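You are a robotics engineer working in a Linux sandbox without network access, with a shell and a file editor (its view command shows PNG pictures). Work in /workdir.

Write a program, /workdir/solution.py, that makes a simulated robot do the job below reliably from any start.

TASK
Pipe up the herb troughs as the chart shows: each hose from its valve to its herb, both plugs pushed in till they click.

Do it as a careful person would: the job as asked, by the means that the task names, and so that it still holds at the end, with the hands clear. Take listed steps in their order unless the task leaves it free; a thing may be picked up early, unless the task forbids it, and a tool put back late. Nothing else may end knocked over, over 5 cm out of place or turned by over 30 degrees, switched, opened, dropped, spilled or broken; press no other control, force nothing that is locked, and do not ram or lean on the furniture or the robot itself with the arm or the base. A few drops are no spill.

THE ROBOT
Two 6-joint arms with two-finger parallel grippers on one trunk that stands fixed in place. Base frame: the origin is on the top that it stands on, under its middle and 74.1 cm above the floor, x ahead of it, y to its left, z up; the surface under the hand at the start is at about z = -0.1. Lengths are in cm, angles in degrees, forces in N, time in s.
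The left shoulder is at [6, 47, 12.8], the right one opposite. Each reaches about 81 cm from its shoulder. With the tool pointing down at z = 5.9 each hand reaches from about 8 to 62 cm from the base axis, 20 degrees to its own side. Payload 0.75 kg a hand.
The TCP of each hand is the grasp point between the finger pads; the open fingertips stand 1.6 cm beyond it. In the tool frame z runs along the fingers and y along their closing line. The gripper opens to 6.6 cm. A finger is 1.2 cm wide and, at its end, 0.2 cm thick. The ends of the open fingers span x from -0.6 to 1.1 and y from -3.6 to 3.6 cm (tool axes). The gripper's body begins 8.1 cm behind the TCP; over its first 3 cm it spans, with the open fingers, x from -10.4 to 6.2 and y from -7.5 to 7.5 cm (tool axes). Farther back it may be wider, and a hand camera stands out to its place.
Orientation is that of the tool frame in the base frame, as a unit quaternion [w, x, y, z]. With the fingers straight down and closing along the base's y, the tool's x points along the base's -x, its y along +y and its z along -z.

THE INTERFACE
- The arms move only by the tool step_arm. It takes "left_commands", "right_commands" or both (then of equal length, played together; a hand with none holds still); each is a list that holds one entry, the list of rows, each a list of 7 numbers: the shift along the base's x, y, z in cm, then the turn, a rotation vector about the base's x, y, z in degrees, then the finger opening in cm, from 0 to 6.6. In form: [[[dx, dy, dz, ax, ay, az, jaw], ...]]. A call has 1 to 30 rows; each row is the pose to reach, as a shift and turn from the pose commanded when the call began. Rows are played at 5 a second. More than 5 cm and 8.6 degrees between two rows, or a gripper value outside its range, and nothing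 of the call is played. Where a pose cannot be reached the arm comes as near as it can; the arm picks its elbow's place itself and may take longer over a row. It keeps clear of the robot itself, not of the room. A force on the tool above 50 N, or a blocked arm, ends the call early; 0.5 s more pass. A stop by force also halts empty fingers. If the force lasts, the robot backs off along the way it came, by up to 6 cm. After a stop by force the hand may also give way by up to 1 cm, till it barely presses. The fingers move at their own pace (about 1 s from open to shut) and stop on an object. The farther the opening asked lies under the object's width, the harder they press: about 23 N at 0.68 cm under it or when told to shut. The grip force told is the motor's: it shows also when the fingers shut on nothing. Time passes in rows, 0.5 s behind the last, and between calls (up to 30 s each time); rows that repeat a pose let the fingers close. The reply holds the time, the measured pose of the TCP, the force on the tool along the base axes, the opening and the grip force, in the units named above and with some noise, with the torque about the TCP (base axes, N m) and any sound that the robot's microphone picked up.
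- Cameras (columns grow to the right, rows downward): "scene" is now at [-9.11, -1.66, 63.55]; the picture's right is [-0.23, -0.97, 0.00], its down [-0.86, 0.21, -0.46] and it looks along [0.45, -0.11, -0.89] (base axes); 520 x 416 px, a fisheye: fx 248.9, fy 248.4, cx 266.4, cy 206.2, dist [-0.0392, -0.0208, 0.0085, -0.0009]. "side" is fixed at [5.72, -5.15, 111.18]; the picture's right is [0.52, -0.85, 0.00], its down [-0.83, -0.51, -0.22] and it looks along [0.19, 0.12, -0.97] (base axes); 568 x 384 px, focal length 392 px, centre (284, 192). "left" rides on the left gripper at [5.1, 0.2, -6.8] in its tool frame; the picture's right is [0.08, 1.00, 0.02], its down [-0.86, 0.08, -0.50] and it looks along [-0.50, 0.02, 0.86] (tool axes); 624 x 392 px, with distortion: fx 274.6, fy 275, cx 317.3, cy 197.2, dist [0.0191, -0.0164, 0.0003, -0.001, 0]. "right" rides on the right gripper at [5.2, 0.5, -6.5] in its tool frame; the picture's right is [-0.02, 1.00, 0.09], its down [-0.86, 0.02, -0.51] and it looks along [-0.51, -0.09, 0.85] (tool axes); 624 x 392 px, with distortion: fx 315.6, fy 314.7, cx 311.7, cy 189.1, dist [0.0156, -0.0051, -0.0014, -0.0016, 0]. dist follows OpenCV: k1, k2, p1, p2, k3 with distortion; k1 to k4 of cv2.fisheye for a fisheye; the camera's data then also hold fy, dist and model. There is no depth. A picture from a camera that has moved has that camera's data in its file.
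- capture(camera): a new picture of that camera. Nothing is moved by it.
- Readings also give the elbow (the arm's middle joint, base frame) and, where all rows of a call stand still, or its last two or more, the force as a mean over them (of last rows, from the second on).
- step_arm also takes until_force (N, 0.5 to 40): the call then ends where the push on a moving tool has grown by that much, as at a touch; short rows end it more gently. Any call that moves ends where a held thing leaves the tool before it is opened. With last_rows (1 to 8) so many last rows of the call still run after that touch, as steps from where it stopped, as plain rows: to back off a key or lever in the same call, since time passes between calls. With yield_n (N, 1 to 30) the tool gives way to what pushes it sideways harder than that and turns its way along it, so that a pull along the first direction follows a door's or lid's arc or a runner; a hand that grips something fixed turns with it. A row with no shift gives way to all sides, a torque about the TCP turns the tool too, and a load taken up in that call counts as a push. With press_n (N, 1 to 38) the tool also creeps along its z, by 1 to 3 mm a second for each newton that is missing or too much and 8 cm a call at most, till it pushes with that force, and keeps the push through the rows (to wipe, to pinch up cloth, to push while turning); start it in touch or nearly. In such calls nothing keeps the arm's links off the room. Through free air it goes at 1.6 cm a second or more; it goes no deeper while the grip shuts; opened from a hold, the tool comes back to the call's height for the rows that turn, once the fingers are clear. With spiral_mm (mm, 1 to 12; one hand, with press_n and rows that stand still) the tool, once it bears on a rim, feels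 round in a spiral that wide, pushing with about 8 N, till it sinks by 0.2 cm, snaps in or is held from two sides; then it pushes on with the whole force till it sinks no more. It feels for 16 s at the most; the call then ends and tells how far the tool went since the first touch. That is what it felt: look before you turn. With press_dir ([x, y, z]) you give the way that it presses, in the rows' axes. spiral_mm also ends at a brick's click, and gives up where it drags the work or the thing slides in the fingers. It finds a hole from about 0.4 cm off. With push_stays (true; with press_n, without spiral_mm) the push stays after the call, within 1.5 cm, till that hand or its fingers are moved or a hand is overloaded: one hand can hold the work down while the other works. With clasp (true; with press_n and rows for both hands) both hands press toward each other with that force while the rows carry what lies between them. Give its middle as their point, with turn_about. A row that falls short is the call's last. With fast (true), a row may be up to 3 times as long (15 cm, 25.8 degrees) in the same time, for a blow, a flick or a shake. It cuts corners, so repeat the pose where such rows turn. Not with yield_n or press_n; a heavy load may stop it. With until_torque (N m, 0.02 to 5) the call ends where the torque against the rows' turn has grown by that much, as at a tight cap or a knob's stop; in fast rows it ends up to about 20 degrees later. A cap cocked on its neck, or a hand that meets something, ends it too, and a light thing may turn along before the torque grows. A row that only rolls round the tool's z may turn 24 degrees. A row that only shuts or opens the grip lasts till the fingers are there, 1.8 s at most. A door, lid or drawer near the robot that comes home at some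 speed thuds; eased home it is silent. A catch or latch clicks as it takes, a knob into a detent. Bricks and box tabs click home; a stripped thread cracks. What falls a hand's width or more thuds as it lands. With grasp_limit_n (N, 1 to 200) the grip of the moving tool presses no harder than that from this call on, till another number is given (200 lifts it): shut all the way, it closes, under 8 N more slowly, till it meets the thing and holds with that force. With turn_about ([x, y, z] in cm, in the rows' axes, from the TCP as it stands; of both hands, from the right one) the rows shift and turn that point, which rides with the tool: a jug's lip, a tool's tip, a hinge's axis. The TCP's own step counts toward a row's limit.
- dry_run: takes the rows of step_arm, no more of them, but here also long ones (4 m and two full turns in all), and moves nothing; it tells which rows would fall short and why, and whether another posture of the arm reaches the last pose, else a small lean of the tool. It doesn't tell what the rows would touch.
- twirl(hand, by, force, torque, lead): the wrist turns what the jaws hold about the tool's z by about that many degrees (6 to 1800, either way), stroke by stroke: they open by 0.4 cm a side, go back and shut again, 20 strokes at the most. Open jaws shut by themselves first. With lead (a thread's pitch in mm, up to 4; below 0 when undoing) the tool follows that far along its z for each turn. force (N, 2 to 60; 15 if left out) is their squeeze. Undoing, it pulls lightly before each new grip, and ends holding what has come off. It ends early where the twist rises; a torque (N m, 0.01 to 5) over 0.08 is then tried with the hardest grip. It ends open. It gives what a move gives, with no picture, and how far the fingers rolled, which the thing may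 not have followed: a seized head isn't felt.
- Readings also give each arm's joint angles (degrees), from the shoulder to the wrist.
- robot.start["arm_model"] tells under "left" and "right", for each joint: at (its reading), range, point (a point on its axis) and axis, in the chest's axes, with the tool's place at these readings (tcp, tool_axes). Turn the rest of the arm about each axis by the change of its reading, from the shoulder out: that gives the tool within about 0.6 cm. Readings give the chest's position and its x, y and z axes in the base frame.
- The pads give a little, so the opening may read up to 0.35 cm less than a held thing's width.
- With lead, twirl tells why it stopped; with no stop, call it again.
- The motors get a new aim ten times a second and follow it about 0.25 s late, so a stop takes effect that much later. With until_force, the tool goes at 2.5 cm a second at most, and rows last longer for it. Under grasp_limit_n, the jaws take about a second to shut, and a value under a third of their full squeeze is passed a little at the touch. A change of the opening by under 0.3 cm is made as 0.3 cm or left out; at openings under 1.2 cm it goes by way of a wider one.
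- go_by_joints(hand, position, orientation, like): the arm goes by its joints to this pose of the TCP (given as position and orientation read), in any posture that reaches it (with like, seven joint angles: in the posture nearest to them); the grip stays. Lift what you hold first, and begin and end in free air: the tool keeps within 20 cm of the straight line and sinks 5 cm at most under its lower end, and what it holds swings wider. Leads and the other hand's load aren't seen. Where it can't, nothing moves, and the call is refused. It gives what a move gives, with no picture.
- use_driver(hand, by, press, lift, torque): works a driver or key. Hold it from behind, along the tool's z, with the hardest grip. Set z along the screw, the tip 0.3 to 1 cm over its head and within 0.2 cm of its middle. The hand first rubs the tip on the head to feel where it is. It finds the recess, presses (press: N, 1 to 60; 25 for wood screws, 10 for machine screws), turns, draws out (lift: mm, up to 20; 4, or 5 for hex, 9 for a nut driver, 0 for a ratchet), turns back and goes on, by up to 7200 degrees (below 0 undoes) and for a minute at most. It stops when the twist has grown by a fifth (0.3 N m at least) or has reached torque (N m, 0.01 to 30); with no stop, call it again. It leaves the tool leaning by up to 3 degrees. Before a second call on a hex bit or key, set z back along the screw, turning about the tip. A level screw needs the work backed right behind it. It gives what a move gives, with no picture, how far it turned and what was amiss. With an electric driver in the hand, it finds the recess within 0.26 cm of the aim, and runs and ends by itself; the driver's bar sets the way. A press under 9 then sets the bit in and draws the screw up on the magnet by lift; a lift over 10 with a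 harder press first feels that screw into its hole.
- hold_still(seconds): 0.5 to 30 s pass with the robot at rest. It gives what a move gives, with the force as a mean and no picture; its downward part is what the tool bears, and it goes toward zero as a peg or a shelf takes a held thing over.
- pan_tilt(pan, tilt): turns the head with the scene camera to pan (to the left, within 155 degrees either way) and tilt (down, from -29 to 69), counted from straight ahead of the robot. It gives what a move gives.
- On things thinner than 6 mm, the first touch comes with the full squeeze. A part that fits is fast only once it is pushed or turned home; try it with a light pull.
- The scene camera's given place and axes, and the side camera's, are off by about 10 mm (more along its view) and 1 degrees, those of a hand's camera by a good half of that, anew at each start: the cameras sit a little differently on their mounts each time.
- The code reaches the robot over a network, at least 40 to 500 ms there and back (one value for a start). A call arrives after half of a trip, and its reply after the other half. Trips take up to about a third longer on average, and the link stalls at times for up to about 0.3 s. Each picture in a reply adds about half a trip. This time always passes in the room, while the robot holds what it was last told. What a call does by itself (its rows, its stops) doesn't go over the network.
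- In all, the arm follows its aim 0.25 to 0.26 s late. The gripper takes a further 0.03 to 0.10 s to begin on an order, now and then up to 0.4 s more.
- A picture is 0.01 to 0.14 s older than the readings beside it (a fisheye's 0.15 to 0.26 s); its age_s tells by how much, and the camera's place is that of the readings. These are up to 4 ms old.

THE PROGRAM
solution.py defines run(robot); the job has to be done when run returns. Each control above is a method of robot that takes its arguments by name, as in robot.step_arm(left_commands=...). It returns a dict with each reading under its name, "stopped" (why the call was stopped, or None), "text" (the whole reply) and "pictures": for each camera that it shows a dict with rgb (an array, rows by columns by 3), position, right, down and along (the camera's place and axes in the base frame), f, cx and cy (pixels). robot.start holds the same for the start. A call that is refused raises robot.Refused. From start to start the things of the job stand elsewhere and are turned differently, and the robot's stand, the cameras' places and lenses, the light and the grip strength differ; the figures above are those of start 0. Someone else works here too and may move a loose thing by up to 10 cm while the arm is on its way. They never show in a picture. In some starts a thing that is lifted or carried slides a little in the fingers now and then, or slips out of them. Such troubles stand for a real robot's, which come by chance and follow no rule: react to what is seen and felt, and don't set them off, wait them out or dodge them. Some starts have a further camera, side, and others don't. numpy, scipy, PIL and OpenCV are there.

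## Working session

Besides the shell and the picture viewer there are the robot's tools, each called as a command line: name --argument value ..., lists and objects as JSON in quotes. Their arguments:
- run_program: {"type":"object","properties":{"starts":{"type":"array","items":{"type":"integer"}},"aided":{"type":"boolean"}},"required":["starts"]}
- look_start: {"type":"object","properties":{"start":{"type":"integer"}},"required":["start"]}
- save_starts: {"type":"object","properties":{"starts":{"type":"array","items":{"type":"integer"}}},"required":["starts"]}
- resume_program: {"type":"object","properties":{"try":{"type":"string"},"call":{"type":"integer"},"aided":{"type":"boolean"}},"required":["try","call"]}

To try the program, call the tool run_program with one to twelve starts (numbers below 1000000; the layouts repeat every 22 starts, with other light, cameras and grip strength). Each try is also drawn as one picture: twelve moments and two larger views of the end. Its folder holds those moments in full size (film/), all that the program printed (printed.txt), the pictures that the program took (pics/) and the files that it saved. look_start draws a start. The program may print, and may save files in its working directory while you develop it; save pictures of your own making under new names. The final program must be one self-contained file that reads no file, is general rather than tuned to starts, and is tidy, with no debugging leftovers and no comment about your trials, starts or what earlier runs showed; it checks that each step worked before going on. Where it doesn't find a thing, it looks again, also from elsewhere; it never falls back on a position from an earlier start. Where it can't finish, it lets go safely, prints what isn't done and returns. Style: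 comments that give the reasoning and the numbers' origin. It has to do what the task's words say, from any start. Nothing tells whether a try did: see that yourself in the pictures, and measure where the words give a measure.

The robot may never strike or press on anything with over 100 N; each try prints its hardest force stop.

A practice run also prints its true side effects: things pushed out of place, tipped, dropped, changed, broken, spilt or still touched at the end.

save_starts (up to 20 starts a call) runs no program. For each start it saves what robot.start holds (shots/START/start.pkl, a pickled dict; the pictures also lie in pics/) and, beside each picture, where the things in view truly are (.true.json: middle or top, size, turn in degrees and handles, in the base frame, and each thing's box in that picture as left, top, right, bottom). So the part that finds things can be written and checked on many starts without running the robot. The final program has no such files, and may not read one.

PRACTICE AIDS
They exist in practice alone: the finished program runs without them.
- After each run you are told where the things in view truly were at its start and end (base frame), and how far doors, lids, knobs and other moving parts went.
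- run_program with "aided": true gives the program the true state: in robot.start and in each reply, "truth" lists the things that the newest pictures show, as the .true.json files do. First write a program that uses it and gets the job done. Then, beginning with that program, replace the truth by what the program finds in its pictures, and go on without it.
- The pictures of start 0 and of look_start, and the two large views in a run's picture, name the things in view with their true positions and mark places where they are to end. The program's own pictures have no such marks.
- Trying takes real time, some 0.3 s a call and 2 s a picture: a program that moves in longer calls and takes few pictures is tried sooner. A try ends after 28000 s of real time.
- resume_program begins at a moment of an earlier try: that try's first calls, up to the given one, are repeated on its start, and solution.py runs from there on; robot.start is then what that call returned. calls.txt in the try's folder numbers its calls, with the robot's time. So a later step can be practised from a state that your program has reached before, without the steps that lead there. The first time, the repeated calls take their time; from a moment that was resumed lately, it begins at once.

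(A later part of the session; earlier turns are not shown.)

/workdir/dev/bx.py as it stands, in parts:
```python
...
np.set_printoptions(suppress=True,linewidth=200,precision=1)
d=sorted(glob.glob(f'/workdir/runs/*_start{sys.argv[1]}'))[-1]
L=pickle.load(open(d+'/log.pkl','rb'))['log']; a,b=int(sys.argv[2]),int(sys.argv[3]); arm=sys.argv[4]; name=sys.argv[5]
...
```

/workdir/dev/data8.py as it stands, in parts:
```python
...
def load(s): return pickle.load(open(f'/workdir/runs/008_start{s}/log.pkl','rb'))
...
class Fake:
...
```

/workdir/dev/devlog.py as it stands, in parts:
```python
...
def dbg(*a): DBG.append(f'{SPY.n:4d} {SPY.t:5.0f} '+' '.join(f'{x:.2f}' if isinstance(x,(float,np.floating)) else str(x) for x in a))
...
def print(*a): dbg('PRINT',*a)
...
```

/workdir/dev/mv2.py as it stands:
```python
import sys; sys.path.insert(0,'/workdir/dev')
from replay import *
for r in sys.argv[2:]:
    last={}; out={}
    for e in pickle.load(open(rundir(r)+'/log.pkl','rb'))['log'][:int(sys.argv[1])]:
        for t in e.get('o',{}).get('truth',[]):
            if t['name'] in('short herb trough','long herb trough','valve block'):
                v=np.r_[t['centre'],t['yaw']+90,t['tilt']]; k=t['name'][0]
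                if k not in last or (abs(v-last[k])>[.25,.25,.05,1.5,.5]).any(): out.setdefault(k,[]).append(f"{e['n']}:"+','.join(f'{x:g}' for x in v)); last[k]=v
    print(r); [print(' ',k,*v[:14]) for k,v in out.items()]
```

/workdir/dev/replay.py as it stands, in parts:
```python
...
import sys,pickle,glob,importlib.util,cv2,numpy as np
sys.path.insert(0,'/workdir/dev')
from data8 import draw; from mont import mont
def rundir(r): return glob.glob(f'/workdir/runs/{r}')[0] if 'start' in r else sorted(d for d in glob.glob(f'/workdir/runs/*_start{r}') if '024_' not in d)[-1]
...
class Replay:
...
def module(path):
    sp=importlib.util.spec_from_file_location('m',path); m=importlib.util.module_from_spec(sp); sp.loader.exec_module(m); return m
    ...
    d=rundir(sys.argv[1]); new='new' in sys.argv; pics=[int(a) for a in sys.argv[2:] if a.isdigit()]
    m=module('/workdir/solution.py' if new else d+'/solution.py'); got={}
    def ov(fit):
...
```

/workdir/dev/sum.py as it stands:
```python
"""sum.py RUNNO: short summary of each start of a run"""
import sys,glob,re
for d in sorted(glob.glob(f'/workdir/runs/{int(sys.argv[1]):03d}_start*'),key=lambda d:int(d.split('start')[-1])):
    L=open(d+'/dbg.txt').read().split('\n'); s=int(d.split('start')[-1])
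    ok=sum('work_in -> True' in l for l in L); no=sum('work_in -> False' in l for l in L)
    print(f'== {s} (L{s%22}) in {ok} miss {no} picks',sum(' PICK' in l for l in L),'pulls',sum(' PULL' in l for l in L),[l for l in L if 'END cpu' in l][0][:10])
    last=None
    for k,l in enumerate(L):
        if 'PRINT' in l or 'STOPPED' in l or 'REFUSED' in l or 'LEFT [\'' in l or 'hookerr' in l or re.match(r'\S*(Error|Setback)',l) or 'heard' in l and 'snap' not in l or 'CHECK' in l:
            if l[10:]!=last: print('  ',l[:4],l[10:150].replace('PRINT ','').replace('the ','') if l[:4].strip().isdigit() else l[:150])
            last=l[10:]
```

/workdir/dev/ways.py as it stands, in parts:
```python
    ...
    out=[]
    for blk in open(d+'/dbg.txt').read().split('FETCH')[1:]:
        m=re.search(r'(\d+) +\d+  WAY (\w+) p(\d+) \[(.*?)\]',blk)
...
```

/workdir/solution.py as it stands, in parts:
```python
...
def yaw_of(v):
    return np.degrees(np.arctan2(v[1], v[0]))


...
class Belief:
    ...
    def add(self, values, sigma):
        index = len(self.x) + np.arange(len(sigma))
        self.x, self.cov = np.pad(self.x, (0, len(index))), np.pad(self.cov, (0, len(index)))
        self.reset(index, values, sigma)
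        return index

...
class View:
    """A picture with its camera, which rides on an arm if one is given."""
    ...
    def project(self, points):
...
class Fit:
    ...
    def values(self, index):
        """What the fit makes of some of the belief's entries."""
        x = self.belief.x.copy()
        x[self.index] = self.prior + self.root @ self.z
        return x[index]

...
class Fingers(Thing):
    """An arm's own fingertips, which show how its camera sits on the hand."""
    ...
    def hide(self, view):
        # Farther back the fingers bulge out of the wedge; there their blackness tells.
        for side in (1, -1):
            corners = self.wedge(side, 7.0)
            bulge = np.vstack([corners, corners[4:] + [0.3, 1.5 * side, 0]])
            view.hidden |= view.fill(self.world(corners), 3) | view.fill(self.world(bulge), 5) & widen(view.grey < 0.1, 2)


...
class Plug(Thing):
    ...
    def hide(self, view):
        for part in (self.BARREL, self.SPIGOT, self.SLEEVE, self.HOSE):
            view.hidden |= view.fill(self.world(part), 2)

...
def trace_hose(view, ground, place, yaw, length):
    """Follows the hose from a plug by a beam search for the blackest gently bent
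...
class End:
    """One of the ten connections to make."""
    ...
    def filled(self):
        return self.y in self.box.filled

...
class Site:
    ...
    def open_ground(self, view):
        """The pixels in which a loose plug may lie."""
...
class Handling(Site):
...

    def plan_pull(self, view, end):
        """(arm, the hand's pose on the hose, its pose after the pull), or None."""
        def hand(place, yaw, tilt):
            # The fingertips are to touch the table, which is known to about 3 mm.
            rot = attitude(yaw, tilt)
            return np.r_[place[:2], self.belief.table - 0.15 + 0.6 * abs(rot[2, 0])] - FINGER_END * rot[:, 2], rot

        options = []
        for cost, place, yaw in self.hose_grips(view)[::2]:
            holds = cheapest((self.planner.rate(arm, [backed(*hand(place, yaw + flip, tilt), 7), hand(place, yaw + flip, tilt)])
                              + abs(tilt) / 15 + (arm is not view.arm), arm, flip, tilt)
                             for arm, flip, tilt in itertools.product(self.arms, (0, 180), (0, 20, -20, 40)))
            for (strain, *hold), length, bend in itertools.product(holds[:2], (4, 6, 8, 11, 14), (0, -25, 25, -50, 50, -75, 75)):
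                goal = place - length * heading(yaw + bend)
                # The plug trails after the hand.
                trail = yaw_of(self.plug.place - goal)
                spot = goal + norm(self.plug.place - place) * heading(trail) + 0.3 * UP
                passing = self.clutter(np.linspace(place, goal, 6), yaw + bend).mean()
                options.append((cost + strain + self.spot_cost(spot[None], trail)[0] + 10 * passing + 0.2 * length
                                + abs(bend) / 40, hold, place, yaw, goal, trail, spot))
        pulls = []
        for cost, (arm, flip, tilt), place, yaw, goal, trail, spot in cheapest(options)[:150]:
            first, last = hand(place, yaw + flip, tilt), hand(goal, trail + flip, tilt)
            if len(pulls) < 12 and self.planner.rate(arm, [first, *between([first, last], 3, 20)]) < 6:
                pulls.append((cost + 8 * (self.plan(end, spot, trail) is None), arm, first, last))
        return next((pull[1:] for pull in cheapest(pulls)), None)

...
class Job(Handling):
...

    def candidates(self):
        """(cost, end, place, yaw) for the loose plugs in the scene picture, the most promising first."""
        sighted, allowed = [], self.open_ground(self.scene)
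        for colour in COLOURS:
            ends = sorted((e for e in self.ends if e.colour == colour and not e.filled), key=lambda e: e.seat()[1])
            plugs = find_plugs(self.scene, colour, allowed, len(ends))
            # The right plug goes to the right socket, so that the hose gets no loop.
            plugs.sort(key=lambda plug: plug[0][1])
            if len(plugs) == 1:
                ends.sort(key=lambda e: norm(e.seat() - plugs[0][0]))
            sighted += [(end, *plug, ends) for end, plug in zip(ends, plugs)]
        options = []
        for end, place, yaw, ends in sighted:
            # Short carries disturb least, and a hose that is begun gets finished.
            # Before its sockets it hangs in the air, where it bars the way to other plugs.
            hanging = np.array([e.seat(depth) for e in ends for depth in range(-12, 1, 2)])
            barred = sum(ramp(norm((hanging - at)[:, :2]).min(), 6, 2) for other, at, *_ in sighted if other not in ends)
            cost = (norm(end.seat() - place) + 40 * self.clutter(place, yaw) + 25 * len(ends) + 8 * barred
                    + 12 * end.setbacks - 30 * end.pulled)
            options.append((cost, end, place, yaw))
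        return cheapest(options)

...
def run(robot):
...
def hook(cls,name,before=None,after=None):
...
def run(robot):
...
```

run_program --starts '[27,29,30,32,34,36,37,38,40,41,42,43]' --aided true

```text
start 27: the program ran to its end; ended at 1312 s after 701 calls; force stops 0; side effects: none; picture: runs/034_start27/film.png
truly, at the start (base frame, cm): drip hose with red plugs middle [28.4, 27.2, 0.2]; red hose plug middle [39.8, 34.5, 0.6], turned -65.0 degrees; red hose plug middle [37.9, 29.0, 0.6], turned -42.0 degrees; drip hose with blue plugs middle [23.7, 13.6, 0.2]; blue hose plug middle [33.9, 18.0, 0.6], turned -101.0 degrees; blue hose plug middle [36.7, 11.1, 0.6], turned -78.0 degrees; drip hose with yellow plugs middle [26.6, -6.2, 0.2]; yellow hose plug middle [36.7, 2.3, 0.6], turned -77.0 degrees; yellow hose plug middle [39.6, -11.2, 0.6], turned -91.0 degrees; drip hose with white plugs middle [22.6, -24.0, 0.2]; white hose plug middle [31.5, -15.4, 0.6], turned -74.0 degrees; white hose plug middle [35.9, -25.2, 0.6], turned -75.0 degrees; drip hose with orange plugs middle [31.3, -34.7, 0.2]; orange hose plug middle [42.2, -33.0, 0.6], turned -114.0 degrees; orange hose plug middle [43.5, -40.3, 0.6], turned -96.0 degrees; short herb trough middle [48.6, 24.0, 6.3], turned -84.0 degrees
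truly, at the end (base frame, cm): drip hose with red plugs middle [37.1, 7.5, 3.3]; red hose plug middle [42.9, 19.0, 4.5], turned -82.0 degrees; red hose plug middle [44.8, 8.8, 4.5], turned -85.0 degrees; drip hose with blue plugs middle [33.9, 13.3, 2.6]; blue hose plug middle [42.1, 27.6, 4.4], turned -83.0 degrees; blue hose plug middle [45.4, 1.2, 4.5], turned -87.0 degrees; drip hose with yellow plugs middle [34.2, -10.3, 2.0]; yellow hose plug middle [45.1, 4.9, 4.5], turned -83.0 degrees; yellow hose plug middle [39.2, -23.4, 4.4], turned -50.0 degrees; drip hose with white plugs middle [36.2, -17.9, 3.2]; white hose plug middle [45.9, -2.7, 4.5], turned -83.0 degrees; white hose plug middle [44.3, -29.2, 4.4], turned -49.0 degrees; drip hose with orange plugs middle [39.4, -23.0, 4.2]; orange hose plug middle [46.2, -6.5, 4.5], turned -83.0 degrees; orange hose plug middle [49.4, -34.9, 4.5], turned -50.0 degrees; long herb trough middle [48.9, -25.2, 6.5], turned -48.0 degrees

start 29: the program ran to its end; ended at 1521 s after 740 calls; force stops 0; side effects: none; picture: runs/034_start29/film.png
truly, at the start (base frame, cm): drip hose with red plugs middle [22.6, 17.3, 0.3]; red hose plug middle [33.5, 24.0, 0.5], turned -82.0 degrees; red hose plug middle [34.9, 13.2, 0.5], turned -85.0 degrees; drip hose with blue plugs middle [26.1, 7.9, 0.3]; blue hose plug middle [37.4, 15.9, 0.5], turned -75.0 degrees; blue hose plug middle [37.8, 4.3, 0.6], turned -78.0 degrees; drip hose with yellow plugs middle [31.6, -3.8, 0.2]; yellow hose plug middle [44.2, -1.0, 0.5], turned -101.0 degrees; yellow hose plug middle [42.1, -11.2, 0.5], turned -101.0 degrees; drip hose with white plugs middle [21.8, -0.7, 0.5]; white hose plug middle [30.2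, 10.1, 0.6], turned -73.0 degrees; white hose plug middle [35.3, -4.9, 0.6], turned -76.0 degrees; drip hose with orange plugs middle [25.3, -26.6, 0.2]; orange hose plug middle [33.4, -15.1, 0.5], turned -55.0 degrees; orange hose plug middle [37.6, -26.6, 0.5], turned -61.0 degrees; long herb trough middle [52.7, -18.5, 6.3], turned -103.0 degrees
truly, at the end (base frame, cm): drip hose with red plugs middle [34.9, 21.4, 2.1]; red hose plug middle [42.6, 28.6, 4.3], turned -118.0 degrees; drip hose with blue plugs middle [39.8, 21.8, 2.0]; blue hose plug middle [46.4, 35.9, 4.3], turned -115.0 degrees; blue hose plug middle [49.5, 7.1, 4.3], turned -86.0 degrees; drip hose with yellow plugs middle [38.0, 1.0, 2.0]; yellow hose plug middle [49.0, 10.7, 4.3], turned -83.0 degrees; yellow hose plug middle [48.7, -9.9, 4.3], turned -104.0 degrees; drip hose with white plugs middle [37.6, -6.0, 2.3]; white hose plug middle [49.8, 3.3, 4.3], turned -84.0 degrees; white hose plug middle [47.0, -17.2, 4.3], turned -104.0 degrees; drip hose with orange plugs middle [37.4, -11.1, 2.3]; orange hose plug middle [50.2, -0.4, 4.3], turned -82.0 degrees; orange hose plug middle [45.3, -24.4, 4.3], turned -105.0 degrees; short herb trough middle [49.7, 29.5, 6.0], turned -117.0 degrees; long herb trough middle [52.7, -18.5, 6.3], turned -103.0 degrees

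start 30: the program ran to its end; ended at 1212 s after 683 calls; force stops 0; side effects: none; picture: runs/034_start30/film.png
truly, at the start (base frame, cm): drip hose with red plugs middle [36.7, 38.7, -0.4]; red hose plug middle [47.5, 44.6, 0.0], turned -89.0 degrees; drip hose with blue plugs middle [26.6, 19.6, -0.2]; blue hose plug middle [39.7, 19.7, 0.0], turned -113.0 degrees; blue hose plug middle [35.5, 11.3, 0.0], turned -106.0 degrees; drip hose with yellow plugs middle [27.3, 12.4, -0.4]; yellow hose plug middle [40.2, 12.8, 0.0], turned -112.0 degrees; yellow hose plug middle [36.3, 3.1, 0.0], turned -112.0 degrees; drip hose with white plugs middle [23.9, -15.3, -0.2]; white hose plug middle [33.6, -7.0, 0.0], turned -76.0 degrees; white hose plug middle [37.2, -19.9, 0.0], turned -90.0 degrees; drip hose with orange plugs middle [24.9, -28.3, -0.4]; orange hose plug middle [32.5, -15.6, 0.0], turned -47.0 degrees; orange hose plug middle [38.5, -33.4, 0.0], turned -86.0 degrees; short herb trough middle [52.7, 22.4, 5.7], turned -89.0 degrees; valve block middle [51.4, -0.4, 4.0], turned -86.0 degrees
truly, at the end (base frame, cm): drip hose with red plugs middle [34.5, 12.9, 1.6]; red hose plug middle [47.0, 17.7, 3.9], turned -87.0 degrees; red hose plug middle [44.8, 6.9, 3.9], turned -87.0 degrees; drip hose with blue plugs middle [36.2, 12.5, 2.2]; blue hose plug middle [46.5, 26.2, 3.9], turned -85.0 degrees; blue hose plug middle [45.4, -0.7, 3.9], turned -88.0 degrees; drip hose with yellow plugs middle [36.6, -8.6, 2.0]; yellow hose plug middle [49.2, -20.4, 3.9], turned -110.0 degrees; drip hose with white plugs middle [35.5, -15.5, 1.5]; white hose plug middle [45.8, -4.7, 3.9], turned -85.0 degrees; white hose plug middle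 [46.4, -27.6, 3.9], turned -111.0 degrees; drip hose with orange plugs middle [34.8, -20.4, 1.8]; orange hose plug middle [46.1, -8.5, 3.9], turned -84.0 degrees; orange hose plug middle [43.7, -34.8, 3.9], turned -112.0 degrees; long herb trough middle [52.1, -29.7, 5.9], turned -111.0 degrees; short herb trough middle [52.8, 22.3, 5.7], turned -87.0 degrees

start 32: the program ran to its end; ended at 1511 s after 681 calls; force stops 0; side effects: none; picture: runs/034_start32/film.png
truly, at the start (base frame, cm): drip hose with red plugs middle [20.1, 17.4, -0.5]; red hose plug middle [25.6, 29.3, -0.3], turned -43.0 degrees; red hose plug middle [32.8, 19.9, -0.2], turned -45.0 degrees; drip hose with blue plugs middle [27.7, 17.9, -0.6]; blue hose plug middle [40.4, 25.2, -0.3], turned -83.0 degrees; blue hose plug middle [37.8, 8.1, -0.3], turned -107.0 degrees; drip hose with yellow plugs middle [30.5, 0.7, -0.5]; yellow hose plug middle [42.2, 6.9, -0.3], turned -86.0 degrees; yellow hose plug middle [42.2, -4.2, -0.3], turned -85.0 degrees; drip hose with white plugs middle [18.3, -3.0, -0.6]; white hose plug middle [29.5, 0.0, -0.3], turned -107.0 degrees; white hose plug middle [30.2, -8.5, -0.3], turned -111.0 degrees; drip hose with orange plugs middle [26.8, -24.2, -0.6]; orange hose plug middle [39.8, -17.1, -0.3], turned -88.0 degrees; orange hose plug middle [35.3, -37.3, -0.3], turned -125.0 degrees; long herb trough middle [51.8, -26.5, 5.6], turned -67.0 degrees
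truly, at the end (base frame, cm): drip hose with red plugs middle [37.5, 16.3, 1.3]; red hose plug middle [47.8, 21.2, 3.6], turned -98.0 degrees; red hose plug middle [49.9, 9.3, 3.6], turned -93.0 degrees; drip hose with blue plugs middle [39.9, 16.0, 1.2]; blue hose plug middle [48.9, 29.6, 3.6], turned -96.0 degrees; blue hose plug middle [49.5, 1.8, 3.6], turned -95.0 degrees; drip hose with yellow plugs middle [37.6, -7.4, 1.2]; yellow hose plug middle [49.7, 5.4, 3.6], turned -91.0 degrees; yellow hose plug middle [43.3, -21.7, 3.6], turned -69.0 degrees; drip hose with white plugs middle [38.6, -16.2, 1.7]; white hose plug middle [49.3, -2.2, 3.6], turned -91.0 degrees; white hose plug middle [46.2, -28.9, 3.6], turned -66.0 degrees; drip hose with orange plugs middle [40.5, -21.7, 2.3]; orange hose plug middle [49.1, -6.0, 3.6], turned -91.0 degrees; orange hose plug middle [49.2, -35.8, 3.6], turned -70.0 degrees; long herb trough middle [51.8, -26.5, 5.6], turned -67.0 degrees

start 34: the program ran to its end; ended at 1254 s after 706 calls; force stops 0; side effects: none; picture: runs/034_start34/film.png
truly, at the start (base frame, cm): drip hose with red plugs middle [27.3, 43.0, -0.5]; red hose plug middle [39.5, 41.4, -0.1], turned -128.0 degrees; red hose plug middle [35.5, 32.9, -0.1], turned -117.0 degrees; drip hose with blue plugs middle [21.6, 15.5, -0.5]; blue hose plug middle [33.5, 19.8, -0.1], turned -93.0 degrees; blue hose plug middle [33.3, 9.4, -0.1], turned -96.0 degrees; drip hose with yellow plugs middle [20.3, -8.4, -0.1]; yellow hose plug middle [27.6, 2.4, -0.1], turned -52.0 degrees; yellow hose plug middle [31.4, -6.4, 0.2], turned -74.0 degrees; drip hose with white plugs middle [19.5, -17.1, -0.4]; white hose plug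 middle [31.9, -13.4, -0.1], turned -98.0 degrees; white hose plug middle [30.6, -23.8, -0.1], turned -97.0 degrees; drip hose with orange plugs middle [18.2, -25.8, -0.4]; orange hose plug middle [29.6, -20.4, -0.1], turned -89.0 degrees; orange hose plug middle [30.3, -28.9, -0.1], turned -76.0 degrees; long herb trough middle [45.1, -31.7, 5.9], turned -80.0 degrees
truly, at the end (base frame, cm): drip hose with red plugs middle [32.7, 12.0, 1.6]; red hose plug middle [43.8, 20.1, 3.8], turned -84.0 degrees; red hose plug middle [44.4, 5.6, 3.8], turned -89.0 degrees; drip hose with blue plugs middle [34.9, 12.7, 2.2]; blue hose plug middle [42.9, 28.8, 3.8], turned -82.0 degrees; blue hose plug middle [44.5, -2.2, 3.8], turned -91.0 degrees; drip hose with yellow plugs middle [32.0, -11.3, 1.6]; yellow hose plug middle [44.4, 1.5, 3.8], turned -87.0 degrees; yellow hose plug middle [37.7, -24.9, 3.9], turned -81.0 degrees; drip hose with white plugs middle [33.0, -17.0, 1.2]; white hose plug middle [44.6, -6.3, 3.8], turned -88.0 degrees; white hose plug middle [38.9, -32.6, 3.8], turned -82.0 degrees; drip hose with orange plugs middle [33.7, -25.2, 1.8]; orange hose plug middle [44.7, -10.2, 3.8], turned -87.0 degrees; orange hose plug middle [40.3, -40.3, 3.8], turned -83.0 degrees; long herb trough middle [45.0, -31.6, 5.9], turned -80.0 degrees

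start 36: the program ran to its end; ended at 1777 s after 792 calls; force stops 1, the hardest at 50 N; side effects: none; picture: runs/034_start36/film.png
truly, at the start (base frame, cm): drip hose with red plugs middle [18.5, 21.7, 0.2]; red hose plug middle [29.6, 26.9, 0.6], turned -91.0 degrees; red hose plug middle [30.8, 15.8, 0.6], turned -95.0 degrees; drip hose with blue plugs middle [19.2, 4.7, 0.3]; blue hose plug middle [29.4, 11.9, 0.6], turned -77.0 degrees; blue hose plug middle [31.6, 4.1, 0.6], turned -69.0 degrees; drip hose with yellow plugs middle [23.2, -0.3, 0.2]; yellow hose plug middle [34.4, 5.9, 0.6], turned -85.0 degrees; yellow hose plug middle [35.3, -4.5, 0.6], turned -85.0 degrees; drip hose with white plugs middle [24.8, -19.5, 0.2]; white hose plug middle [35.8, -11.5, 0.6], turned -73.0 degrees; white hose plug middle [36.1, -20.4, 0.6], turned -65.0 degrees; drip hose with orange plugs middle [18.6, -24.8, 0.3]; orange hose plug middle [26.3, -15.1, 0.6], turned -70.0 degrees; orange hose plug middle [32.4, -25.1, 0.6], turned -70.0 degrees; valve block middle [48.5, -2.1, 4.5], turned -102.0 degrees
truly, at the end (base frame, cm): drip hose with red plugs middle [32.9, 17.7, 2.4]; red hose plug middle [47.6, 19.6, 4.4], turned -74.0 degrees; red hose plug middle [39.2, 9.6, 4.4], turned -106.0 degrees; drip hose with blue plugs middle [31.4, 16.2, 2.0]; blue hose plug middle [45.0, 27.7, 4.3], turned -72.0 degrees; blue hose plug middle [37.1, 2.4, 4.4], turned -108.0 degrees; drip hose with yellow plugs middle [32.2, -9.3, 2.6]; yellow hose plug middle [38.2, 5.9, 4.4], turned -105.0 degrees; yellow hose plug middle [43.1, -23.4, 4.4], turned -82.0 degrees; drip hose with white plugs middle [32.6, -16.5, 2.0]; white hose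 plug middle [35.9, -1.3, 4.4], turned -105.0 degrees; white hose plug middle [44.4, -30.8, 4.4], turned -82.0 degrees; drip hose with orange plugs middle [34.6, -21.9, 3.2]; orange hose plug middle [34.8, -4.9, 4.4], turned -104.0 degrees; orange hose plug middle [45.7, -38.3, 4.4], turned -82.0 degrees; long herb trough middle [50.3, -29.8, 6.4], turned -80.0 degrees

start 37: the program ran to its end; ended at 1621 s after 846 calls; force stops 0; side effects: none; picture: runs/034_start37/film.png
truly, at the start (base frame, cm): drip hose with red plugs middle [12.7, 23.4, 0.3]; red hose plug middle [20.6, 34.5, 0.5], turned -56.0 degrees; red hose plug middle [25.2, 23.5, 0.6], turned -63.0 degrees; drip hose with blue plugs middle [23.2, 23.7, 0.2]; blue hose plug middle [34.3, 30.1, 0.5], turned -84.0 degrees; blue hose plug middle [35.4, 19.8, 0.5], turned -84.0 degrees; drip hose with yellow plugs middle [23.8, 11.6, 0.2]; yellow hose plug middle [36.7, 12.1, 0.5], turned -113.0 degrees; yellow hose plug middle [33.4, 4.7, 0.5], turned -97.0 degrees; drip hose with white plugs middle [21.5, -14.2, 0.2]; white hose plug middle [31.0, -5.2, 0.5], turned -69.0 degrees; white hose plug middle [33.6, -14.2, 0.5], turned -64.0 degrees; drip hose with orange plugs middle [26.8, -36.7, 0.2]; orange hose plug middle [33.7, -29.1, 0.5], turned -68.0 degrees; orange hose plug middle [37.4, -29.6, 0.5], turned -39.0 degrees; long herb trough middle [47.8, -20.2, 6.2], turned -59.0 degrees
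truly, at the end (base frame, cm): drip hose with red plugs middle [28.8, 3.3, 1.4]; red hose plug middle [30.6, 12.7, 0.6], turned -49.0 degrees; red hose plug middle [40.2, 12.2, 4.2], turned -53.0 degrees; drip hose with blue plugs middle [33.8, 12.0, 2.1]; blue hose plug middle [41.3, 27.5, 4.2], turned -41.0 degrees; blue hose plug middle [44.6, 6.3, 4.3], turned -56.0 degrees; drip hose with yellow plugs middle [31.6, -6.0, 1.8]; yellow hose plug middle [42.4, 9.2, 4.2], turned -53.0 degrees; yellow hose plug middle [38.9, -16.8, 4.2], turned -61.0 degrees; drip hose with white plugs middle [35.9, -12.6, 2.5]; white hose plug middle [46.8, 3.2, 4.2], turned -53.0 degrees; white hose plug middle [42.7, -23.2, 4.3], turned -61.0 degrees; drip hose with orange plugs middle [39.3, -16.9, 3.9]; orange hose plug middle [49.1, 0.2, 4.3], turned -52.0 degrees; orange hose plug middle [46.5, -29.5, 4.3], turned -62.0 degrees; short herb trough middle [48.3, 29.3, 6.0], turned -41.0 degrees

start 38: the program ran to its end; ended at 1583 s after 806 calls; force stops 0; side effects: none; picture: runs/034_start38/film.png
truly, at the start (base frame, cm): drip hose with red plugs middle [13.6, 22.2, 0.0]; red hose plug middle [23.6, 31.0, 0.3], turned -85.0 degrees; red hose plug middle [26.3, 16.2, 0.4], turned -76.0 degrees; drip hose with blue plugs middle [23.5, 20.6, -0.1]; blue hose plug middle [37.9, 22.4, 0.3], turned -104.0 degrees; blue hose plug middle [29.9, 8.8, 0.3], turned -122.0 degrees; drip hose with yellow plugs middle [21.7, -7.1, -0.1]; yellow hose plug middle [34.2, -4.2, 0.3], turned -101.0 degrees; yellow hose plug middle [32.3, -14.4, 0.3], turned -101.0 degrees; drip hose with white plugs middle [22.8, -21.7, 0.5]; white hose plug middle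 [28.7, -9.0, 0.4], turned -50.0 degrees; white hose plug middle [36.8, -22.8, 0.3], turned -67.0 degrees; drip hose with orange plugs middle [19.3, -27.9, 0.0]; orange hose plug middle [29.8, -29.9, 0.3], turned -116.0 degrees; orange hose plug middle [30.7, -31.9, 0.3], turned -92.0 degrees; valve block middle [47.5, -3.0, 4.3], turned -88.0 degrees
truly, at the end (base frame, cm): drip hose with red plugs middle [29.9, 12.5, 2.0]; red hose plug middle [43.8, 20.1, 4.1], turned -87.0 degrees; red hose plug middle [37.5, 3.3, 4.1], turned -76.0 degrees; drip hose with blue plugs middle [33.9, 11.7, 2.9]; blue hose plug middle [43.4, 28.5, 4.1], turned -85.0 degrees; blue hose plug middle [39.5, -3.9, 4.1], turned -77.0 degrees; drip hose with yellow plugs middle [25.5, -9.9, 1.3]; yellow hose plug middle [38.5, -0.4, 4.1], turned -75.0 degrees; yellow hose plug middle [33.0, -19.9, 4.1], turned -81.0 degrees; drip hose with white plugs middle [26.9, -17.4, 2.4]; white hose plug middle [40.6, -7.6, 4.1], turned -74.0 degrees; white hose plug middle [34.3, -27.4, 4.2], turned -80.0 degrees; drip hose with orange plugs middle [28.3, -22.8, 2.7]; orange hose plug middle [41.5, -11.3, 4.1], turned -73.0 degrees; orange hose plug middle [35.6, -34.7, 4.1], turned -83.0 degrees; long herb trough middle [40.2, -26.4, 6.1], turned -81.0 degrees

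start 40: the program ran to its end; ended at 1695 s after 812 calls; force stops 0; side effects: none; picture: runs/034_start40/film.png
truly, at the start (base frame, cm): drip hose with red plugs middle [26.1, 20.9, 0.2]; red hose plug middle [34.4, 32.1, 0.4], turned -61.0 degrees; red hose plug middle [39.7, 16.2, 0.4], turned -92.0 degrees; drip hose with blue plugs middle [18.5, 13.3, 0.0]; blue hose plug middle [28.1, 22.2, 0.4], turned -73.0 degrees; blue hose plug middle [30.1, 14.0, 0.4], turned -45.0 degrees; drip hose with yellow plugs middle [24.1, -6.5, 0.0]; yellow hose plug middle [31.1, 4.6, 0.4], turned -60.0 degrees; yellow hose plug middle [38.6, -9.1, 0.4], turned -83.0 degrees; drip hose with white plugs middle [21.7, -19.0, 0.0]; white hose plug middle [31.2, -11.2, 0.4], turned -76.0 degrees; white hose plug middle [33.5, -17.2, 0.4], turned -53.0 degrees; drip hose with orange plugs middle [29.0, -28.4, 0.2]; orange hose plug middle [40.6, -24.1, 0.4], turned -99.0 degrees; orange hose plug middle [40.5, -36.3, 0.4], turned -105.0 degrees; valve block middle [48.8, 2.7, 4.4], turned -86.0 degrees
truly, at the end (base frame, cm): drip hose with red plugs middle [26.8, 14.1, 2.1]; red hose plug middle [38.0, 22.2, 4.2], turned -78.0 degrees; red hose plug middle [38.6, 9.6, 4.3], turned -86.0 degrees; drip hose with blue plugs middle [28.3, 15.4, 2.6]; blue hose plug middle [36.2, 30.8, 4.3], turned -79.0 degrees; blue hose plug middle [39.1, 2.0, 4.3], turned -88.0 degrees; drip hose with yellow plugs middle [32.6, -6.8, 2.4]; yellow hose plug middle [38.8, 5.7, 4.2], turned -84.0 degrees; yellow hose plug middle [47.1, -16.3, 4.3], turned -95.0 degrees; drip hose with white plugs middle [32.5, -13.2, 2.3]; white hose plug middle [46.4, -24.0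, 4.3], turned -97.0 degrees; drip hose with orange plugs middle [32.9, -19.7, 1.9]; orange hose plug middle [39.8, -5.8, 4.3], turned -84.0 degrees; orange hose plug middle [45.7, -31.6, 4.3], turned -97.0 degrees; short herb trough middle [43.1, 27.7, 6.1], turned -78.0 degrees; long herb trough middle [52.4, -24.5, 6.3], turned -95.0 degrees

start 41: the program ran to its end; ended at 1811 s after 1150 calls; force stops 0; side effects: drip white hose is still touched; picture: runs/034_start41/film.png
truly, at the start (base frame, cm): drip hose with red plugs middle [23.9, 28.2, 0.0]; red hose plug middle [36.4, 35.7, 0.4], turned -77.0 degrees; red hose plug middle [34.4, 22.8, 0.4], turned -80.0 degrees; drip hose with blue plugs middle [31.9, 5.0, 0.0]; blue hose plug middle [42.4, 10.1, 0.4], turned -84.0 degrees; blue hose plug middle [45.0, 1.3, 0.4], turned -90.0 degrees; drip hose with yellow plugs middle [28.1, -5.1, 0.0]; yellow hose plug middle [40.0, 0.0, 0.4], turned -88.0 degrees; yellow hose plug middle [39.8, -10.4, 0.4], turned -91.0 degrees; drip hose with white plugs middle [22.7, -9.5, 0.2]; white hose plug middle [32.4, -5.6, 0.4], turned -105.0 degrees; white hose plug middle [36.0, -14.7, 0.4], turned -93.0 degrees; drip hose with orange plugs middle [24.0, -30.7, 0.0]; orange hose plug middle [35.3, -24.8, 0.4], turned -93.0 degrees; orange hose plug middle [36.1, -38.3, 0.4], turned -100.0 degrees; long herb trough middle [51.0, -23.2, 6.2], turned -110.0 degrees
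truly, at the end (base frame, cm): drip hose with red plugs middle [40.8, 10.5, 2.0]; red hose plug middle [49.1, 1.2, 4.2], turned -39.0 degrees; drip hose with blue plugs middle [29.9, 25.2, 1.1]; blue hose plug middle [45.4, 34.5, 4.2], turned -63.0 degrees; blue hose plug middle [31.7, 9.6, 0.4], turned -120.0 degrees; drip hose with yellow plugs middle [31.7, -1.6, 1.0]; yellow hose plug middle [44.0, 5.3, 0.4], turned -84.0 degrees; yellow hose plug middle [42.0, -11.3, 4.2], turned -111.0 degrees; drip hose with white plugs middle [21.7, -15.0, 0.5]; white hose plug middle [20.7, -4.0, 0.4], turned -42.0 degrees; white hose plug middle [39.1, -18.3, 4.1], turned -110.0 degrees; drip hose with orange plugs middle [26.8, -18.0, 0.9]; orange hose plug middle [36.9, -21.9, 0.4], turned -138.0 degrees; orange hose plug middle [36.4, -25.4, 4.2], turned -111.0 degrees; long herb trough middle [44.7, -20.5, 6.2], turned -111.0 degrees; short herb trough middle [52.6, 33.4, 6.0], turned -63.0 degrees

start 42: the program ran to its end; ended at 2070 s after 1150 calls; force stops 0; side effects: drip trough b was pushed out of place; drip white hose b is still touched; picture: runs/034_start42/film.png
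truly, at the start (base frame, cm): drip hose with red plugs middle [20.5, 19.0, -0.4]; red hose plug middle [29.2, 29.4, 0.0], turned -63.0 degrees; red hose plug middle [33.2, 18.9, 0.0], turned -65.0 degrees; drip hose with blue plugs middle [18.1, -4.9, -0.2]; blue hose plug middle [25.4, 5.4, 0.0], turned -64.0 degrees; blue hose plug middle [31.9, -4.8, 0.0], turned -65.0 degrees; drip hose with yellow plugs middle [23.6, -3.8, -0.4]; yellow hose plug middle [37.0, -0.6, 0.0], turned -92.0 degrees; yellow hose plug middle [33.4, -10.1, 0.0], turned -83.0 degrees; drip hose with white plugs middle [21.2, -25.1, -0.4]; white hose plug middle [28.0, -15.7, 0.0], turned -55.0 degrees; white hose plug middle [33.9, -21.4, 0.0], turned -55.0 degrees; drip hose with orange plugs middle [26.9, -36.4, -0.4]; orange hose plug middle [37.6, -35.3, 0.0], turned -112.0 degrees; orange hose plug middle [39.3, -39.5, 0.0], turned -86.0 degrees; valve block middle [47.4, 1.0, 4.2], turned -82.0 degrees
truly, at the end (base frame, cm): drip hose with red plugs middle [31.9, 16.5, 1.6]; red hose plug middle [45.7, 21.8, 4.0], turned -95.0 degrees; red hose plug middle [40.2, 8.0, 4.0], turned -83.0 degrees; drip hose with blue plugs middle [35.4, 15.8, 2.7]; blue hose plug middle [46.5, 30.6, 4.0], turned -94.0 degrees; blue hose plug middle [41.3, 0.2, 4.0], turned -84.0 degrees; drip hose with yellow plugs middle [25.3, -0.7, 1.2]; yellow hose plug middle [40.8, 4.1, 3.9], turned -83.0 degrees; yellow hose plug middle [28.8, -14.3, 3.9], turned -118.0 degrees; drip hose with white plugs middle [24.7, -6.8, 2.0]; white hose plug middle [41.8, -3.8, 4.0], turned -82.0 degrees; white hose plug middle [23.9, -20.5, 4.0], turned -118.0 degrees; drip hose with orange plugs middle [23.6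, -13.8, 2.4]; orange hose plug middle [42.3, -7.7, 4.0], turned -82.0 degrees; orange hose plug middle [21.3, -28.2, 4.0], turned -120.0 degrees; long herb trough middle [30.5, -24.2, 6.1], turned -118.0 degrees

start 43: the program ran to its end; ended at 1470 s after 690 calls; force stops 0; side effects: none; picture: runs/034_start43/film.png
truly, at the start (base frame, cm): drip hose with red plugs middle [24.1, 20.2, -0.6]; red hose plug middle [31.4, 30.8, -0.2], turned -56.0 degrees; red hose plug middle [37.4, 20.9, -0.2], turned -65.0 degrees; drip hose with blue plugs middle [21.3, 2.0, -0.4]; blue hose plug middle [27.9, 13.0, -0.2], turned -62.0 degrees; blue hose plug middle [35.9, 0.2, -0.2], turned -80.0 degrees; drip hose with yellow plugs middle [32.2, 2.3, -0.6]; yellow hose plug middle [45.7, 3.8, -0.2], turned -103.0 degrees; yellow hose plug middle [41.4, -5.0, -0.2], turned -102.0 degrees; drip hose with white plugs middle [27.8, -15.4, -0.6]; white hose plug middle [33.5, -5.3, -0.2], turned -52.0 degrees; white hose plug middle [41.3, -12.7, -0.2], turned -63.0 degrees; drip hose with orange plugs middle [21.5, -28.9, -0.6]; orange hose plug middle [34.1, -22.7, -0.2], turned -88.0 degrees; orange hose plug middle [32.3, -35.8, -0.2], turned -93.0 degrees; long herb trough middle [50.5, -29.5, 5.4], turned -96.0 degrees
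truly, at the end (base frame, cm): drip hose with red plugs middle [41.4, 14.5, 1.2]; red hose plug middle [50.2, 25.1, 3.5], turned -118.0 degrees; red hose plug middle [51.8, 4.3, 3.5], turned -67.0 degrees; drip hose with blue plugs middle [49.7, 14.9, 3.2]; blue hose plug middle [54.4, 32.3, 3.5], turned -118.0 degrees; blue hose plug middle [55.0, -2.4, 3.5], turned -68.0 degrees; drip hose with yellow plugs middle [40.3, -12.6, 1.1]; yellow hose plug middle [53.4, 0.9, 3.5], turned -65.0 degrees; yellow hose plug middle [45.5, -21.6, 3.5], turned -94.0 degrees; drip hose with white plugs middle [41.2, -15.7, 1.5]; white hose plug middle [56.6, -5.8, 3.5], turned -65.0 degrees; white hose plug middle [44.7, -28.9, 3.5], turned -98.0 degrees; drip hose with orange plugs middle [42.4, -21.4, 2.2]; orange hose plug middle [58.1, -9.2, 3.5], turned -65.0 degrees; orange hose plug middle [44.0, -36.2, 3.5], turned -98.0 degrees; long herb trough middle [50.5, -29.5, 5.4], turned -96.0 degrees
```

```bash
cd /workdir && cp -r parts dev/parts_034; python3 dev/sum.py 34 | cut -c1-110 | head -90; python3 dev/mv2.py 1200 $(cd runs; ls -d 034_*) | grep -E "start|:.*:" | cut -c1-330
```

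```text
== 27 (L5) in 10 miss 0 picks 11 pulls 1  701  1312
    594  CHECK search white plug at long trough
    609  white plug at long trough: plug has moved
    701  All hoses are connected.
== 29 (L7) in 10 miss 0 picks 11 pulls 2  740  1520
    513  white plug at valve block: fingers do not get round plug
    740  All hoses are connected.
== 30 (L8) in 10 miss 0 picks 11 pulls 3  683  1212
    574  red plug at valve block: fingers do not get round plug
    683  All hoses are connected.
== 32 (L10) in 10 miss 0 picks 10 pulls 3  681  1511
    681  All hoses are connected.
== 34 (L12) in 10 miss 0 picks 12 pulls 2  706  1254
    448  yellow plug at long trough: plug sits badly in fingers
    706  All hoses are connected.
== 36 (L14) in 10 miss 0 picks 11 pulls 6  792  1776
    684  STOPPED stopped in row 6 (left hand): force on tool passed its limit at 50 N (readings are from after
    684  red plug at valve block: left arm stopped in row 6 (left hand): force on tool passed its limit at 50 
    792  All hoses are connected.
== 37 (L15) in 9 miss 0 picks 18 pulls 3  846  1621
    606  red plug at short trough: left arm finds no free way
    846  Not done: red plug at short trough
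== 38 (L16) in 10 miss 0 picks 15 pulls 7  806  1583
    572  CHECK search white plug at long trough
    594  white plug at long trough: plug has moved
    600  CHECK search white plug at long trough
    625  white plug at long trough: plug has moved
    698  white plug at long trough: plug is not to be seen in fingers
    806  All hoses are connected.
== 40 (L18) in 10 miss 0 picks 11 pulls 6  812  1694
    704  blue plug at short trough: fingers do not get round plug
    812  All hoses are connected.
== 41 (L19) in 6 miss 0 picks 34 pulls 7 1151  1811
    247  blue plug at valve block: socket is not where it was
   Runt RuntimeError: call cap
== 42 (L20) in 9 miss 13 picks 16 pulls 4 1151  2070
    615  white plug at long trough: plug sits badly in fingers
    713  white plug at long trough: plug does not go in
    845  CHECK search white plug at long trough
    977  white plug at long trough: plug does not go in
   1102     heard thud
   Runt RuntimeError: call cap
== 43 (L21) in 10 miss 0 picks 10 pulls 2  690  1469
    690  All hoses are connected.
034_start27
034_start29
034_start30
  s 22:52.7,22.4,5.7,1,0 547:52.8,22.3,5.7,3,0
034_start32
034_start34
034_start36
  v 1:48.5,-2.1,4.5,-12,0 702:44,-0.1,4.5,-16,0 709:42.7,0.8,4.5,-17,0
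034_start37
  v 22:49.5,9.6,4.4,38,0 584:49.3,9.7,4.4,36,0
034_start38
  v 1:47.5,-3,4.3,2,0 563:47.8,-3,4.3,3,0 677:45.3,-2.4,4.3,15,0
  l 10:44.8,-29.5,6.1,1,0 717:40.1,-26.5,6.1,10,0
034_start40
  v 1:48.8,2.7,4.4,4,0 393:46.8,2.1,4.4,-4,0 720:45.9,2.2,4.4,0,0 721:45.2,2.4,4.4,4,0
  s 2:46.2,30.5,6.1,21,0 720:43.3,28,6.1,12,0 721:43,27.8,6.1,12,0
034_start41
  l 1:51,-23.2,6.2,-20,0 660:44.7,-20.5,6.2,-21,0
034_start42
  l 1:48.2,-32.1,6.1,14,0 590:45.6,-29.9,6.1,0,0 650:45.9,-29.8,6.1,0,0 653:46.2,-29.7,6.1,-1,0 656:46.5,-29.7,6.1,-1,0 674:47,-29.6,6.1,-2,0 677:47.3,-29.7,6.1,-2,0 683:47.8,-29.6,6.1,-3,0 700:48.1,-29.6,6.1,-4,0 706:48.5,-29.6,6.1,-4,0 714:47.2,-28.5,6.1,-16,0 734:46.9,-28.2,6.1,-18,0 768:47.2,-28.3,6.1,-19,0 771:47.5,-28.2,6.
034_start43
  v 28:60.2,-0.3,3.6,26,0 480:60.2,0,3.6,25,0
```

```bash
cd /workdir && cat > dev/ev.py <<'E'
"""ev.py START from to: compact story"""
import sys,glob,re
d=sorted(glob.glob(f'/workdir/runs/*_start{sys.argv[1]}'))[-1]; a,b=int(sys.argv[2]),int(sys.argv[3]); o=''
R=lambda s,n=0:re.sub(r'-?\d+\.\d*',lambda m:f'{float(m[0]):.{n}f}',re.sub(r'\s+',' ',s)).replace('[ ','[').replace(' ]',']').replace('array','').replace('np.float64','').replace('np.int64','')
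for l in open(d+'/dbg.txt'):
    if not l[:4].strip().isdigit() or not a<=int(l[:4])<=b: continue
    n=int(l[:4]); t=l[10:].strip(); t=re.sub(r'the (\w)\w+ plug at the (\w)\w+ \w+',r'\1\2',t); w=t.split()
    if w[0]=='FETCH': o+=f'\n{n} '+R(t[6:])
    elif w[0]=='WAY': o+=' W'+R(' '.join(w[2:]),2).replace('.00','').replace('0.','.')
    elif w[0]=='PULL': o+=f' {n}PULL '+R(' '.join(w[1:2]+w[3:])).replace('(','').replace(')','').replace("'",'').replace(', ',',')
    elif w[0]=='PICK': o+=' PICK '+w[1][0]+R(' '.join(w[3:]))
    elif w[0]=='CONNECT': o+=f' {n}CON'
    elif w[0]=='LAY': o+=f' {n}LAY'
    elif w[0]=='PRINT': o+=f' {n}!'+t[10:].replace('the ','')[:40]
    elif w[0]=='work_in' and w[1]=='->': o+=f' {n}{w[2]}'
    elif w[0].isupper() and w[0] not in('CANDS','DEPTH','SURVEY','ENDS','CHECK'): o+=' '+R(t,1)[:60]
print(sys.argv[1]+':',o.strip())
E
python3 dev/ev.py 36 560 725; python3 dev/ev.py 38 565 740; python3 dev/ev.py 40 370 410; python3 dev/ev.py 40 670 740; python3 dev/ev.py 42 555 650; python3 dev/ev.py 41 200 700;  python3 dev/ev.py 37 585 700
```

```text
36: 571CON 606True
612 rs [30 27 1] Wp209 [0 0 0 0] PICK l[30 27 1 -2 -1] 0 35 627CON 664True
670 rv [40 -3 1] Wp230 [.01 .50 2.75 0] PICK l[40 -2 1 -37 -0] 0 48 STOPPED stopped in row 6 (left hand): the force on the tool  684!left arm stopped in row 6 (left hand): f
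687 rv [40 -3 1] Wp235 [0 1.50 4 0] 693PULL p236 left,[34,3,1],[22 ,11,1]
708 rv [31 2 1] Wp238 [.15 2.50 5.25 0] PICK l[31 2 1 298 0] 2 28
38: 570 wl [36 2 0] Wp206 [.19 2.50 5.50 0] 588PULL p207 None PICK r[36 -23 1 -16 -0] 2 48 594!plug has moved
598 wl [36 2 0] Wp215 [.27 2.50 5.50 1] 616PULL p216 None PICK r[36 -23 1 -16 -1] 2 48 625!plug has moved
629 wl [37 -23 0] Wp222 [.58 2.50 5.50 1] 635PULL p223 None PICK r[36 -23 1 -16 -1] 2 48 641!plug has moved
645 wl [37 -23 0] Wp228 [.58 2.50 5.50 1] 651PULL p229 None PICK r[36 -23 1 -16 -2] 2 48 660!plug has moved
664 wl [36 2 0] Wp235 [.78 2.50 5.75 0] 670PULL p236 left,[31,-1,1],[26,-4,1]
682 wl [37 -23 0] Wp238 [.54 2.50 5.50 1] PICK r[36 -23 1 -16 -2] 2 48 698!plug is not to be seen in fingers 698LAY
705 wl [31 -22 0] Wp246 [.89 2.50 5.50 1] 711PULL p247 right,[24,-18,1],[17,-14,1]
722 wl [27 -22 0] Wp249 [0 0 0 1] PICK r[27 -22 1 -44 -1] 0 35
40: 376True
382 yl [39 -9 0] Wp131 [.22 0 0 1] 388PULL p132 right,[35,-7,1],[24,-5,1]
398 yl [31 -9 0] Wp134 [0 0 2.25 1] PICK r[30 -9 1 -40 0] 0 35
40: Wp230 [.03 1.50 4 1] 675PULL p231 left,[21,14,1],[19,11,1]
687 bs [25 19 0] Wp233 [.09 2.50 5 1] PICK l[25 18 1 -305 -0] 2 35 704!fingers do not get round plug
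708 bs [28 21 0] Wp242 [.01 2.50 4.75 0] 714PULL p243 left,[26,17,1],[19,9 ,1]
725 bs [23 13 0] Wp245 [0 0 0 1] PICK l[23 13 1 60 -0] 0 35 740CON
42: 573True
579 wl [34 -23 0] Wp207 [.71 2.50 5.50 0] 585PULL p208 right,[31,-20,1],[28,-17,1]
595 wl [31 -20 0] Wp210 [0 0 0 1] PICK r[30 -20 1 -45 0] 0 35 615!plug sits badly in fingers 615LAY
622 wl [31 -20 0] Wp219 [0 0 0 1] PICK r[31 -20 1 -45 0] 0 35 637CON
41: 216True
222 bv [45 2 1] Wp79 [.49 0 3.25 1] 228PULL p80 None PICK r[45 2 1 2 -1] 0 35 243CON 247!socket is not where it was 247LAY
255 rs [35 36 1] Wp89 [0 0 0 0] PICK l[36 36 1 14 -1] 0 35 270CON 311True
317 bv [41 -6 1] Wp111 [0 0 0 0] PICK r[41 -6 1 21 -2] 0 28 332CON 336!socket is not where it was 336LAY
344 bs [40 5 1] Wp120 [.12 0 0 0] 350PULL p121 left,[30,-0,1],[20,-4,1]
361 bs [29 1 1] Wp123 [0 0 0 0] PICK l[29 0 1 30 -1] 0 35 382CON 413True
419 rv [48 20 1] Wp144 [0 0 0 0] PICK l[48 20 1 51 0] 0 20 434LAY
442 rv [40 -1 1] Wp151 [.01 0 0 0] PICK r[40 -1 1 -28 -3] 0 35 459CON 485True
491 ov [39 -22 1] Wp168 [0 0 0 0] PICK r[38 -22 1 -18 -1] 0 20 508LAY
515 wv [42 4 1] Wp175 [.79 0 3.25 1] 521PULL p176 None PICK l[42 4 1 18 -2] 0 20 538LAY
545 ov [39 -22 1] Wp185 [0 0 0 0] PICK r[39 -22 1 -22 0] 0 20 560LAY
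567 ov [39 -22 1] Wp192 [0 0 0 0] PICK r[39 -22 1 -25 0] 0 20 582LAY
589 ov [39 -22 1] Wp199 [0 0 0 0] PICK r[39 -22 1 -28 -0] 0 20 606LAY
613 wv [39 3 1] Wp206 [.45 2.50 5.50 1] 619PULL p207 None PICK l[39 3 1 18 -2] 2 20 638LAY
645 wv [35 2 1] Wp217 [.37 2 5.25 1] 651PULL p218 right,[25,-5,1],[11,-5,1]
665 wv [23 -1 1] Wp220 [0 1.50 3.50 0] PICK r[23 -1 1 40 -2] 2 20 682LAY
689 bv [36 8 1] Wp228 [.01 2.50 4.75 0] 695PULL p229 left,[33,11 ,1],[31,14,1]
37: 585True
591 rs [23 26 1] Wp210 [0 0 0 0] PICK l[23 26 1 78 2] 0 22 606CON 606!left arm finds no free way 606LAY
614 rs [29 21 1] Wp217 [0 0 0 0] PICK l[29 20 1 56 2] 0 22 630CON 630!left arm finds no free way 630LAY
638 rs [32 24 1] Wp224 [0 0 0 0] PICK l[32 24 1 48 2] 0 22 653CON 653!left arm finds no free way 653LAY
661 rs [29 27 1] Wp231 [0 0 0 0] PICK l[29 26 1 62 2] 0 22 677CON 677!left arm finds no free way 677LAY
685 rs [31 21 1] Wp238 [0 0 0 0] PICK l[32 21 1 45 1] 0 22 700CON 700!left arm finds no free way 700LAY
```

```bash
cd /workdir && cat > dev/o_dump.py <<'E'
"""o_dump.py RUNDIR: pickles the job (with its view) at every scene look, way_in and pull into dump/"""
import sys,os,copy; sys.path.insert(0,'/workdir/dev')
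from replay import *
d=rundir(sys.argv[1]); m=module(d+'/solution.py'); out=[]
def state(j,view,kind,**more):
    out.append(dict(kind=kind,n=m.SPY.n,pic=m.SPY.pic,x=j.belief.x.copy(),cov=j.belief.cov.astype(np.float64),arm=view.arm and view.arm.name,q=[a.q_read.copy() for a in j.arms],tc=[a.table_colour for a in j.arms],p=view.p,rot=view.rot,
      ends=[(e.colour,j.boxes.index(e.box),e.y,e.filled,e.setbacks) for e in j.ends],colour=j.plug.colour,truth=m.SPY.truth,**more))
m.hook(m.Job,'candidates',after=lambda r,j:state(j,j.scene,'scene'))
m.hook(m.Job,'way_in',after=lambda r,j,v:state(j,v,'way',r=r))
m.hook(m.Job,'plan_pull',after=lambda r,j,v,e:state(j,v,'pull',r=r and (r[0].name,r[1],r[2]),end=j.ends.index(e),path=m.trace_hose(v,j.open_ground(v),j.plug.place,m.yaw_of(j.plug.way),12)))
try: m.run(Replay(d,330))
except Done: pass
os.makedirs('/workdir/dump',exist_ok=True); pickle.dump(out,open('/workdir/dump/'+d.split('/')[-1]+'.pkl','wb')); print(d[-11:],len(out),end='; ')
E
cat > dev/dump.py <<'E'
import sys; sys.path.insert(0,'/workdir/dev')
from replay import *; from sol import *; from data8 import Fake
_R={}
def states(name):
    f=sorted(glob.glob(f'/workdir/dump/*{name if "start" in name else "_start"+name}.pkl'))[-1]; S=pickle.load(open(f,'rb')); last=None
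    for s in S:
        s['run']=f.split('/')[-1][:-4]
        if s['kind']=='scene': last=s
        s['scene']=last
    return S
def view_of(j,s):
    R=_R[s['run']]; e=[e for e in R.log if e.get('o',{}).get('pic')==s['pic']][0]; p=dict(list(e['o']['pictures'].values())[0]); p['rgb']=cv2.imread(R.files[s['pic']-1])[...,::-1].copy()
    arm=s['arm'] and j.arms[s['arm']=='right']
    v=View(p,j.belief,arm.mount if arm else j.head,arm); v.raw=p['rgb']
    if arm: arm.opening=6.6 if s['kind']=='pull' else 2.4; Fingers(arm).hide(v)
    else: v.p,v.rot=s['p'],s['rot']
    return v
def thaw(s):
    if s['run'] not in _R: _R.clear(); _R[s['run']]=Replay('/workdir/runs/'+s['run'])
    j=Job(Fake(_R[s['run']].start)); n=len(s['x']); j.belief.x[:n]=s['x']; j.belief.cov[:n,:n]=s['cov']
    for a,q,tc in zip(j.arms,s['q'],s['tc']): a.q_read=q; a.table_colour=tc
    for c,k,y,f,sb in s['ends']:
        j.ends.append(End(c,j.boxes[k],y)); j.ends[-1].setbacks=sb; j.ends[-1].clicked=f
        if f: j.boxes[k].filled.add(y)
    j.plug.colour=s['colour']; j.scene=view_of(j,s['scene']); return j,(j.scene if s['kind']=='scene' else view_of(j,s))
def pic(v): return np.ascontiguousarray(np.uint8(255*(v.raw[...,::-1]/255.)**.7))
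def line(im,v,P,c,k=1,w=1): cv2.polylines(im,[np.int32(16*((v.project(P)+.5)*k-.5))],False,c,w,cv2.LINE_AA,4)
E
time (cd runs; ls -d 034_* 033_start{22,23,25,31,35} | OMP_NUM_THREADS=1 OPENBLAS_NUM_THREADS=1 timeout 3000 xargs -P2 -n1 python3 ../dev/o_dump.py)
```

```text
033_start23 44; 033_start22 31; 033_start25 28; 033_start35 20; 033_start31 48; 034_start27 25; 034_start29 28; 034_start30 31; 034_start32 29; 034_start34 30; 034_start36 40; 
Still running in the background as job /tmp/bash_jobs.1000/399145f208c1 (pid 9312).
```

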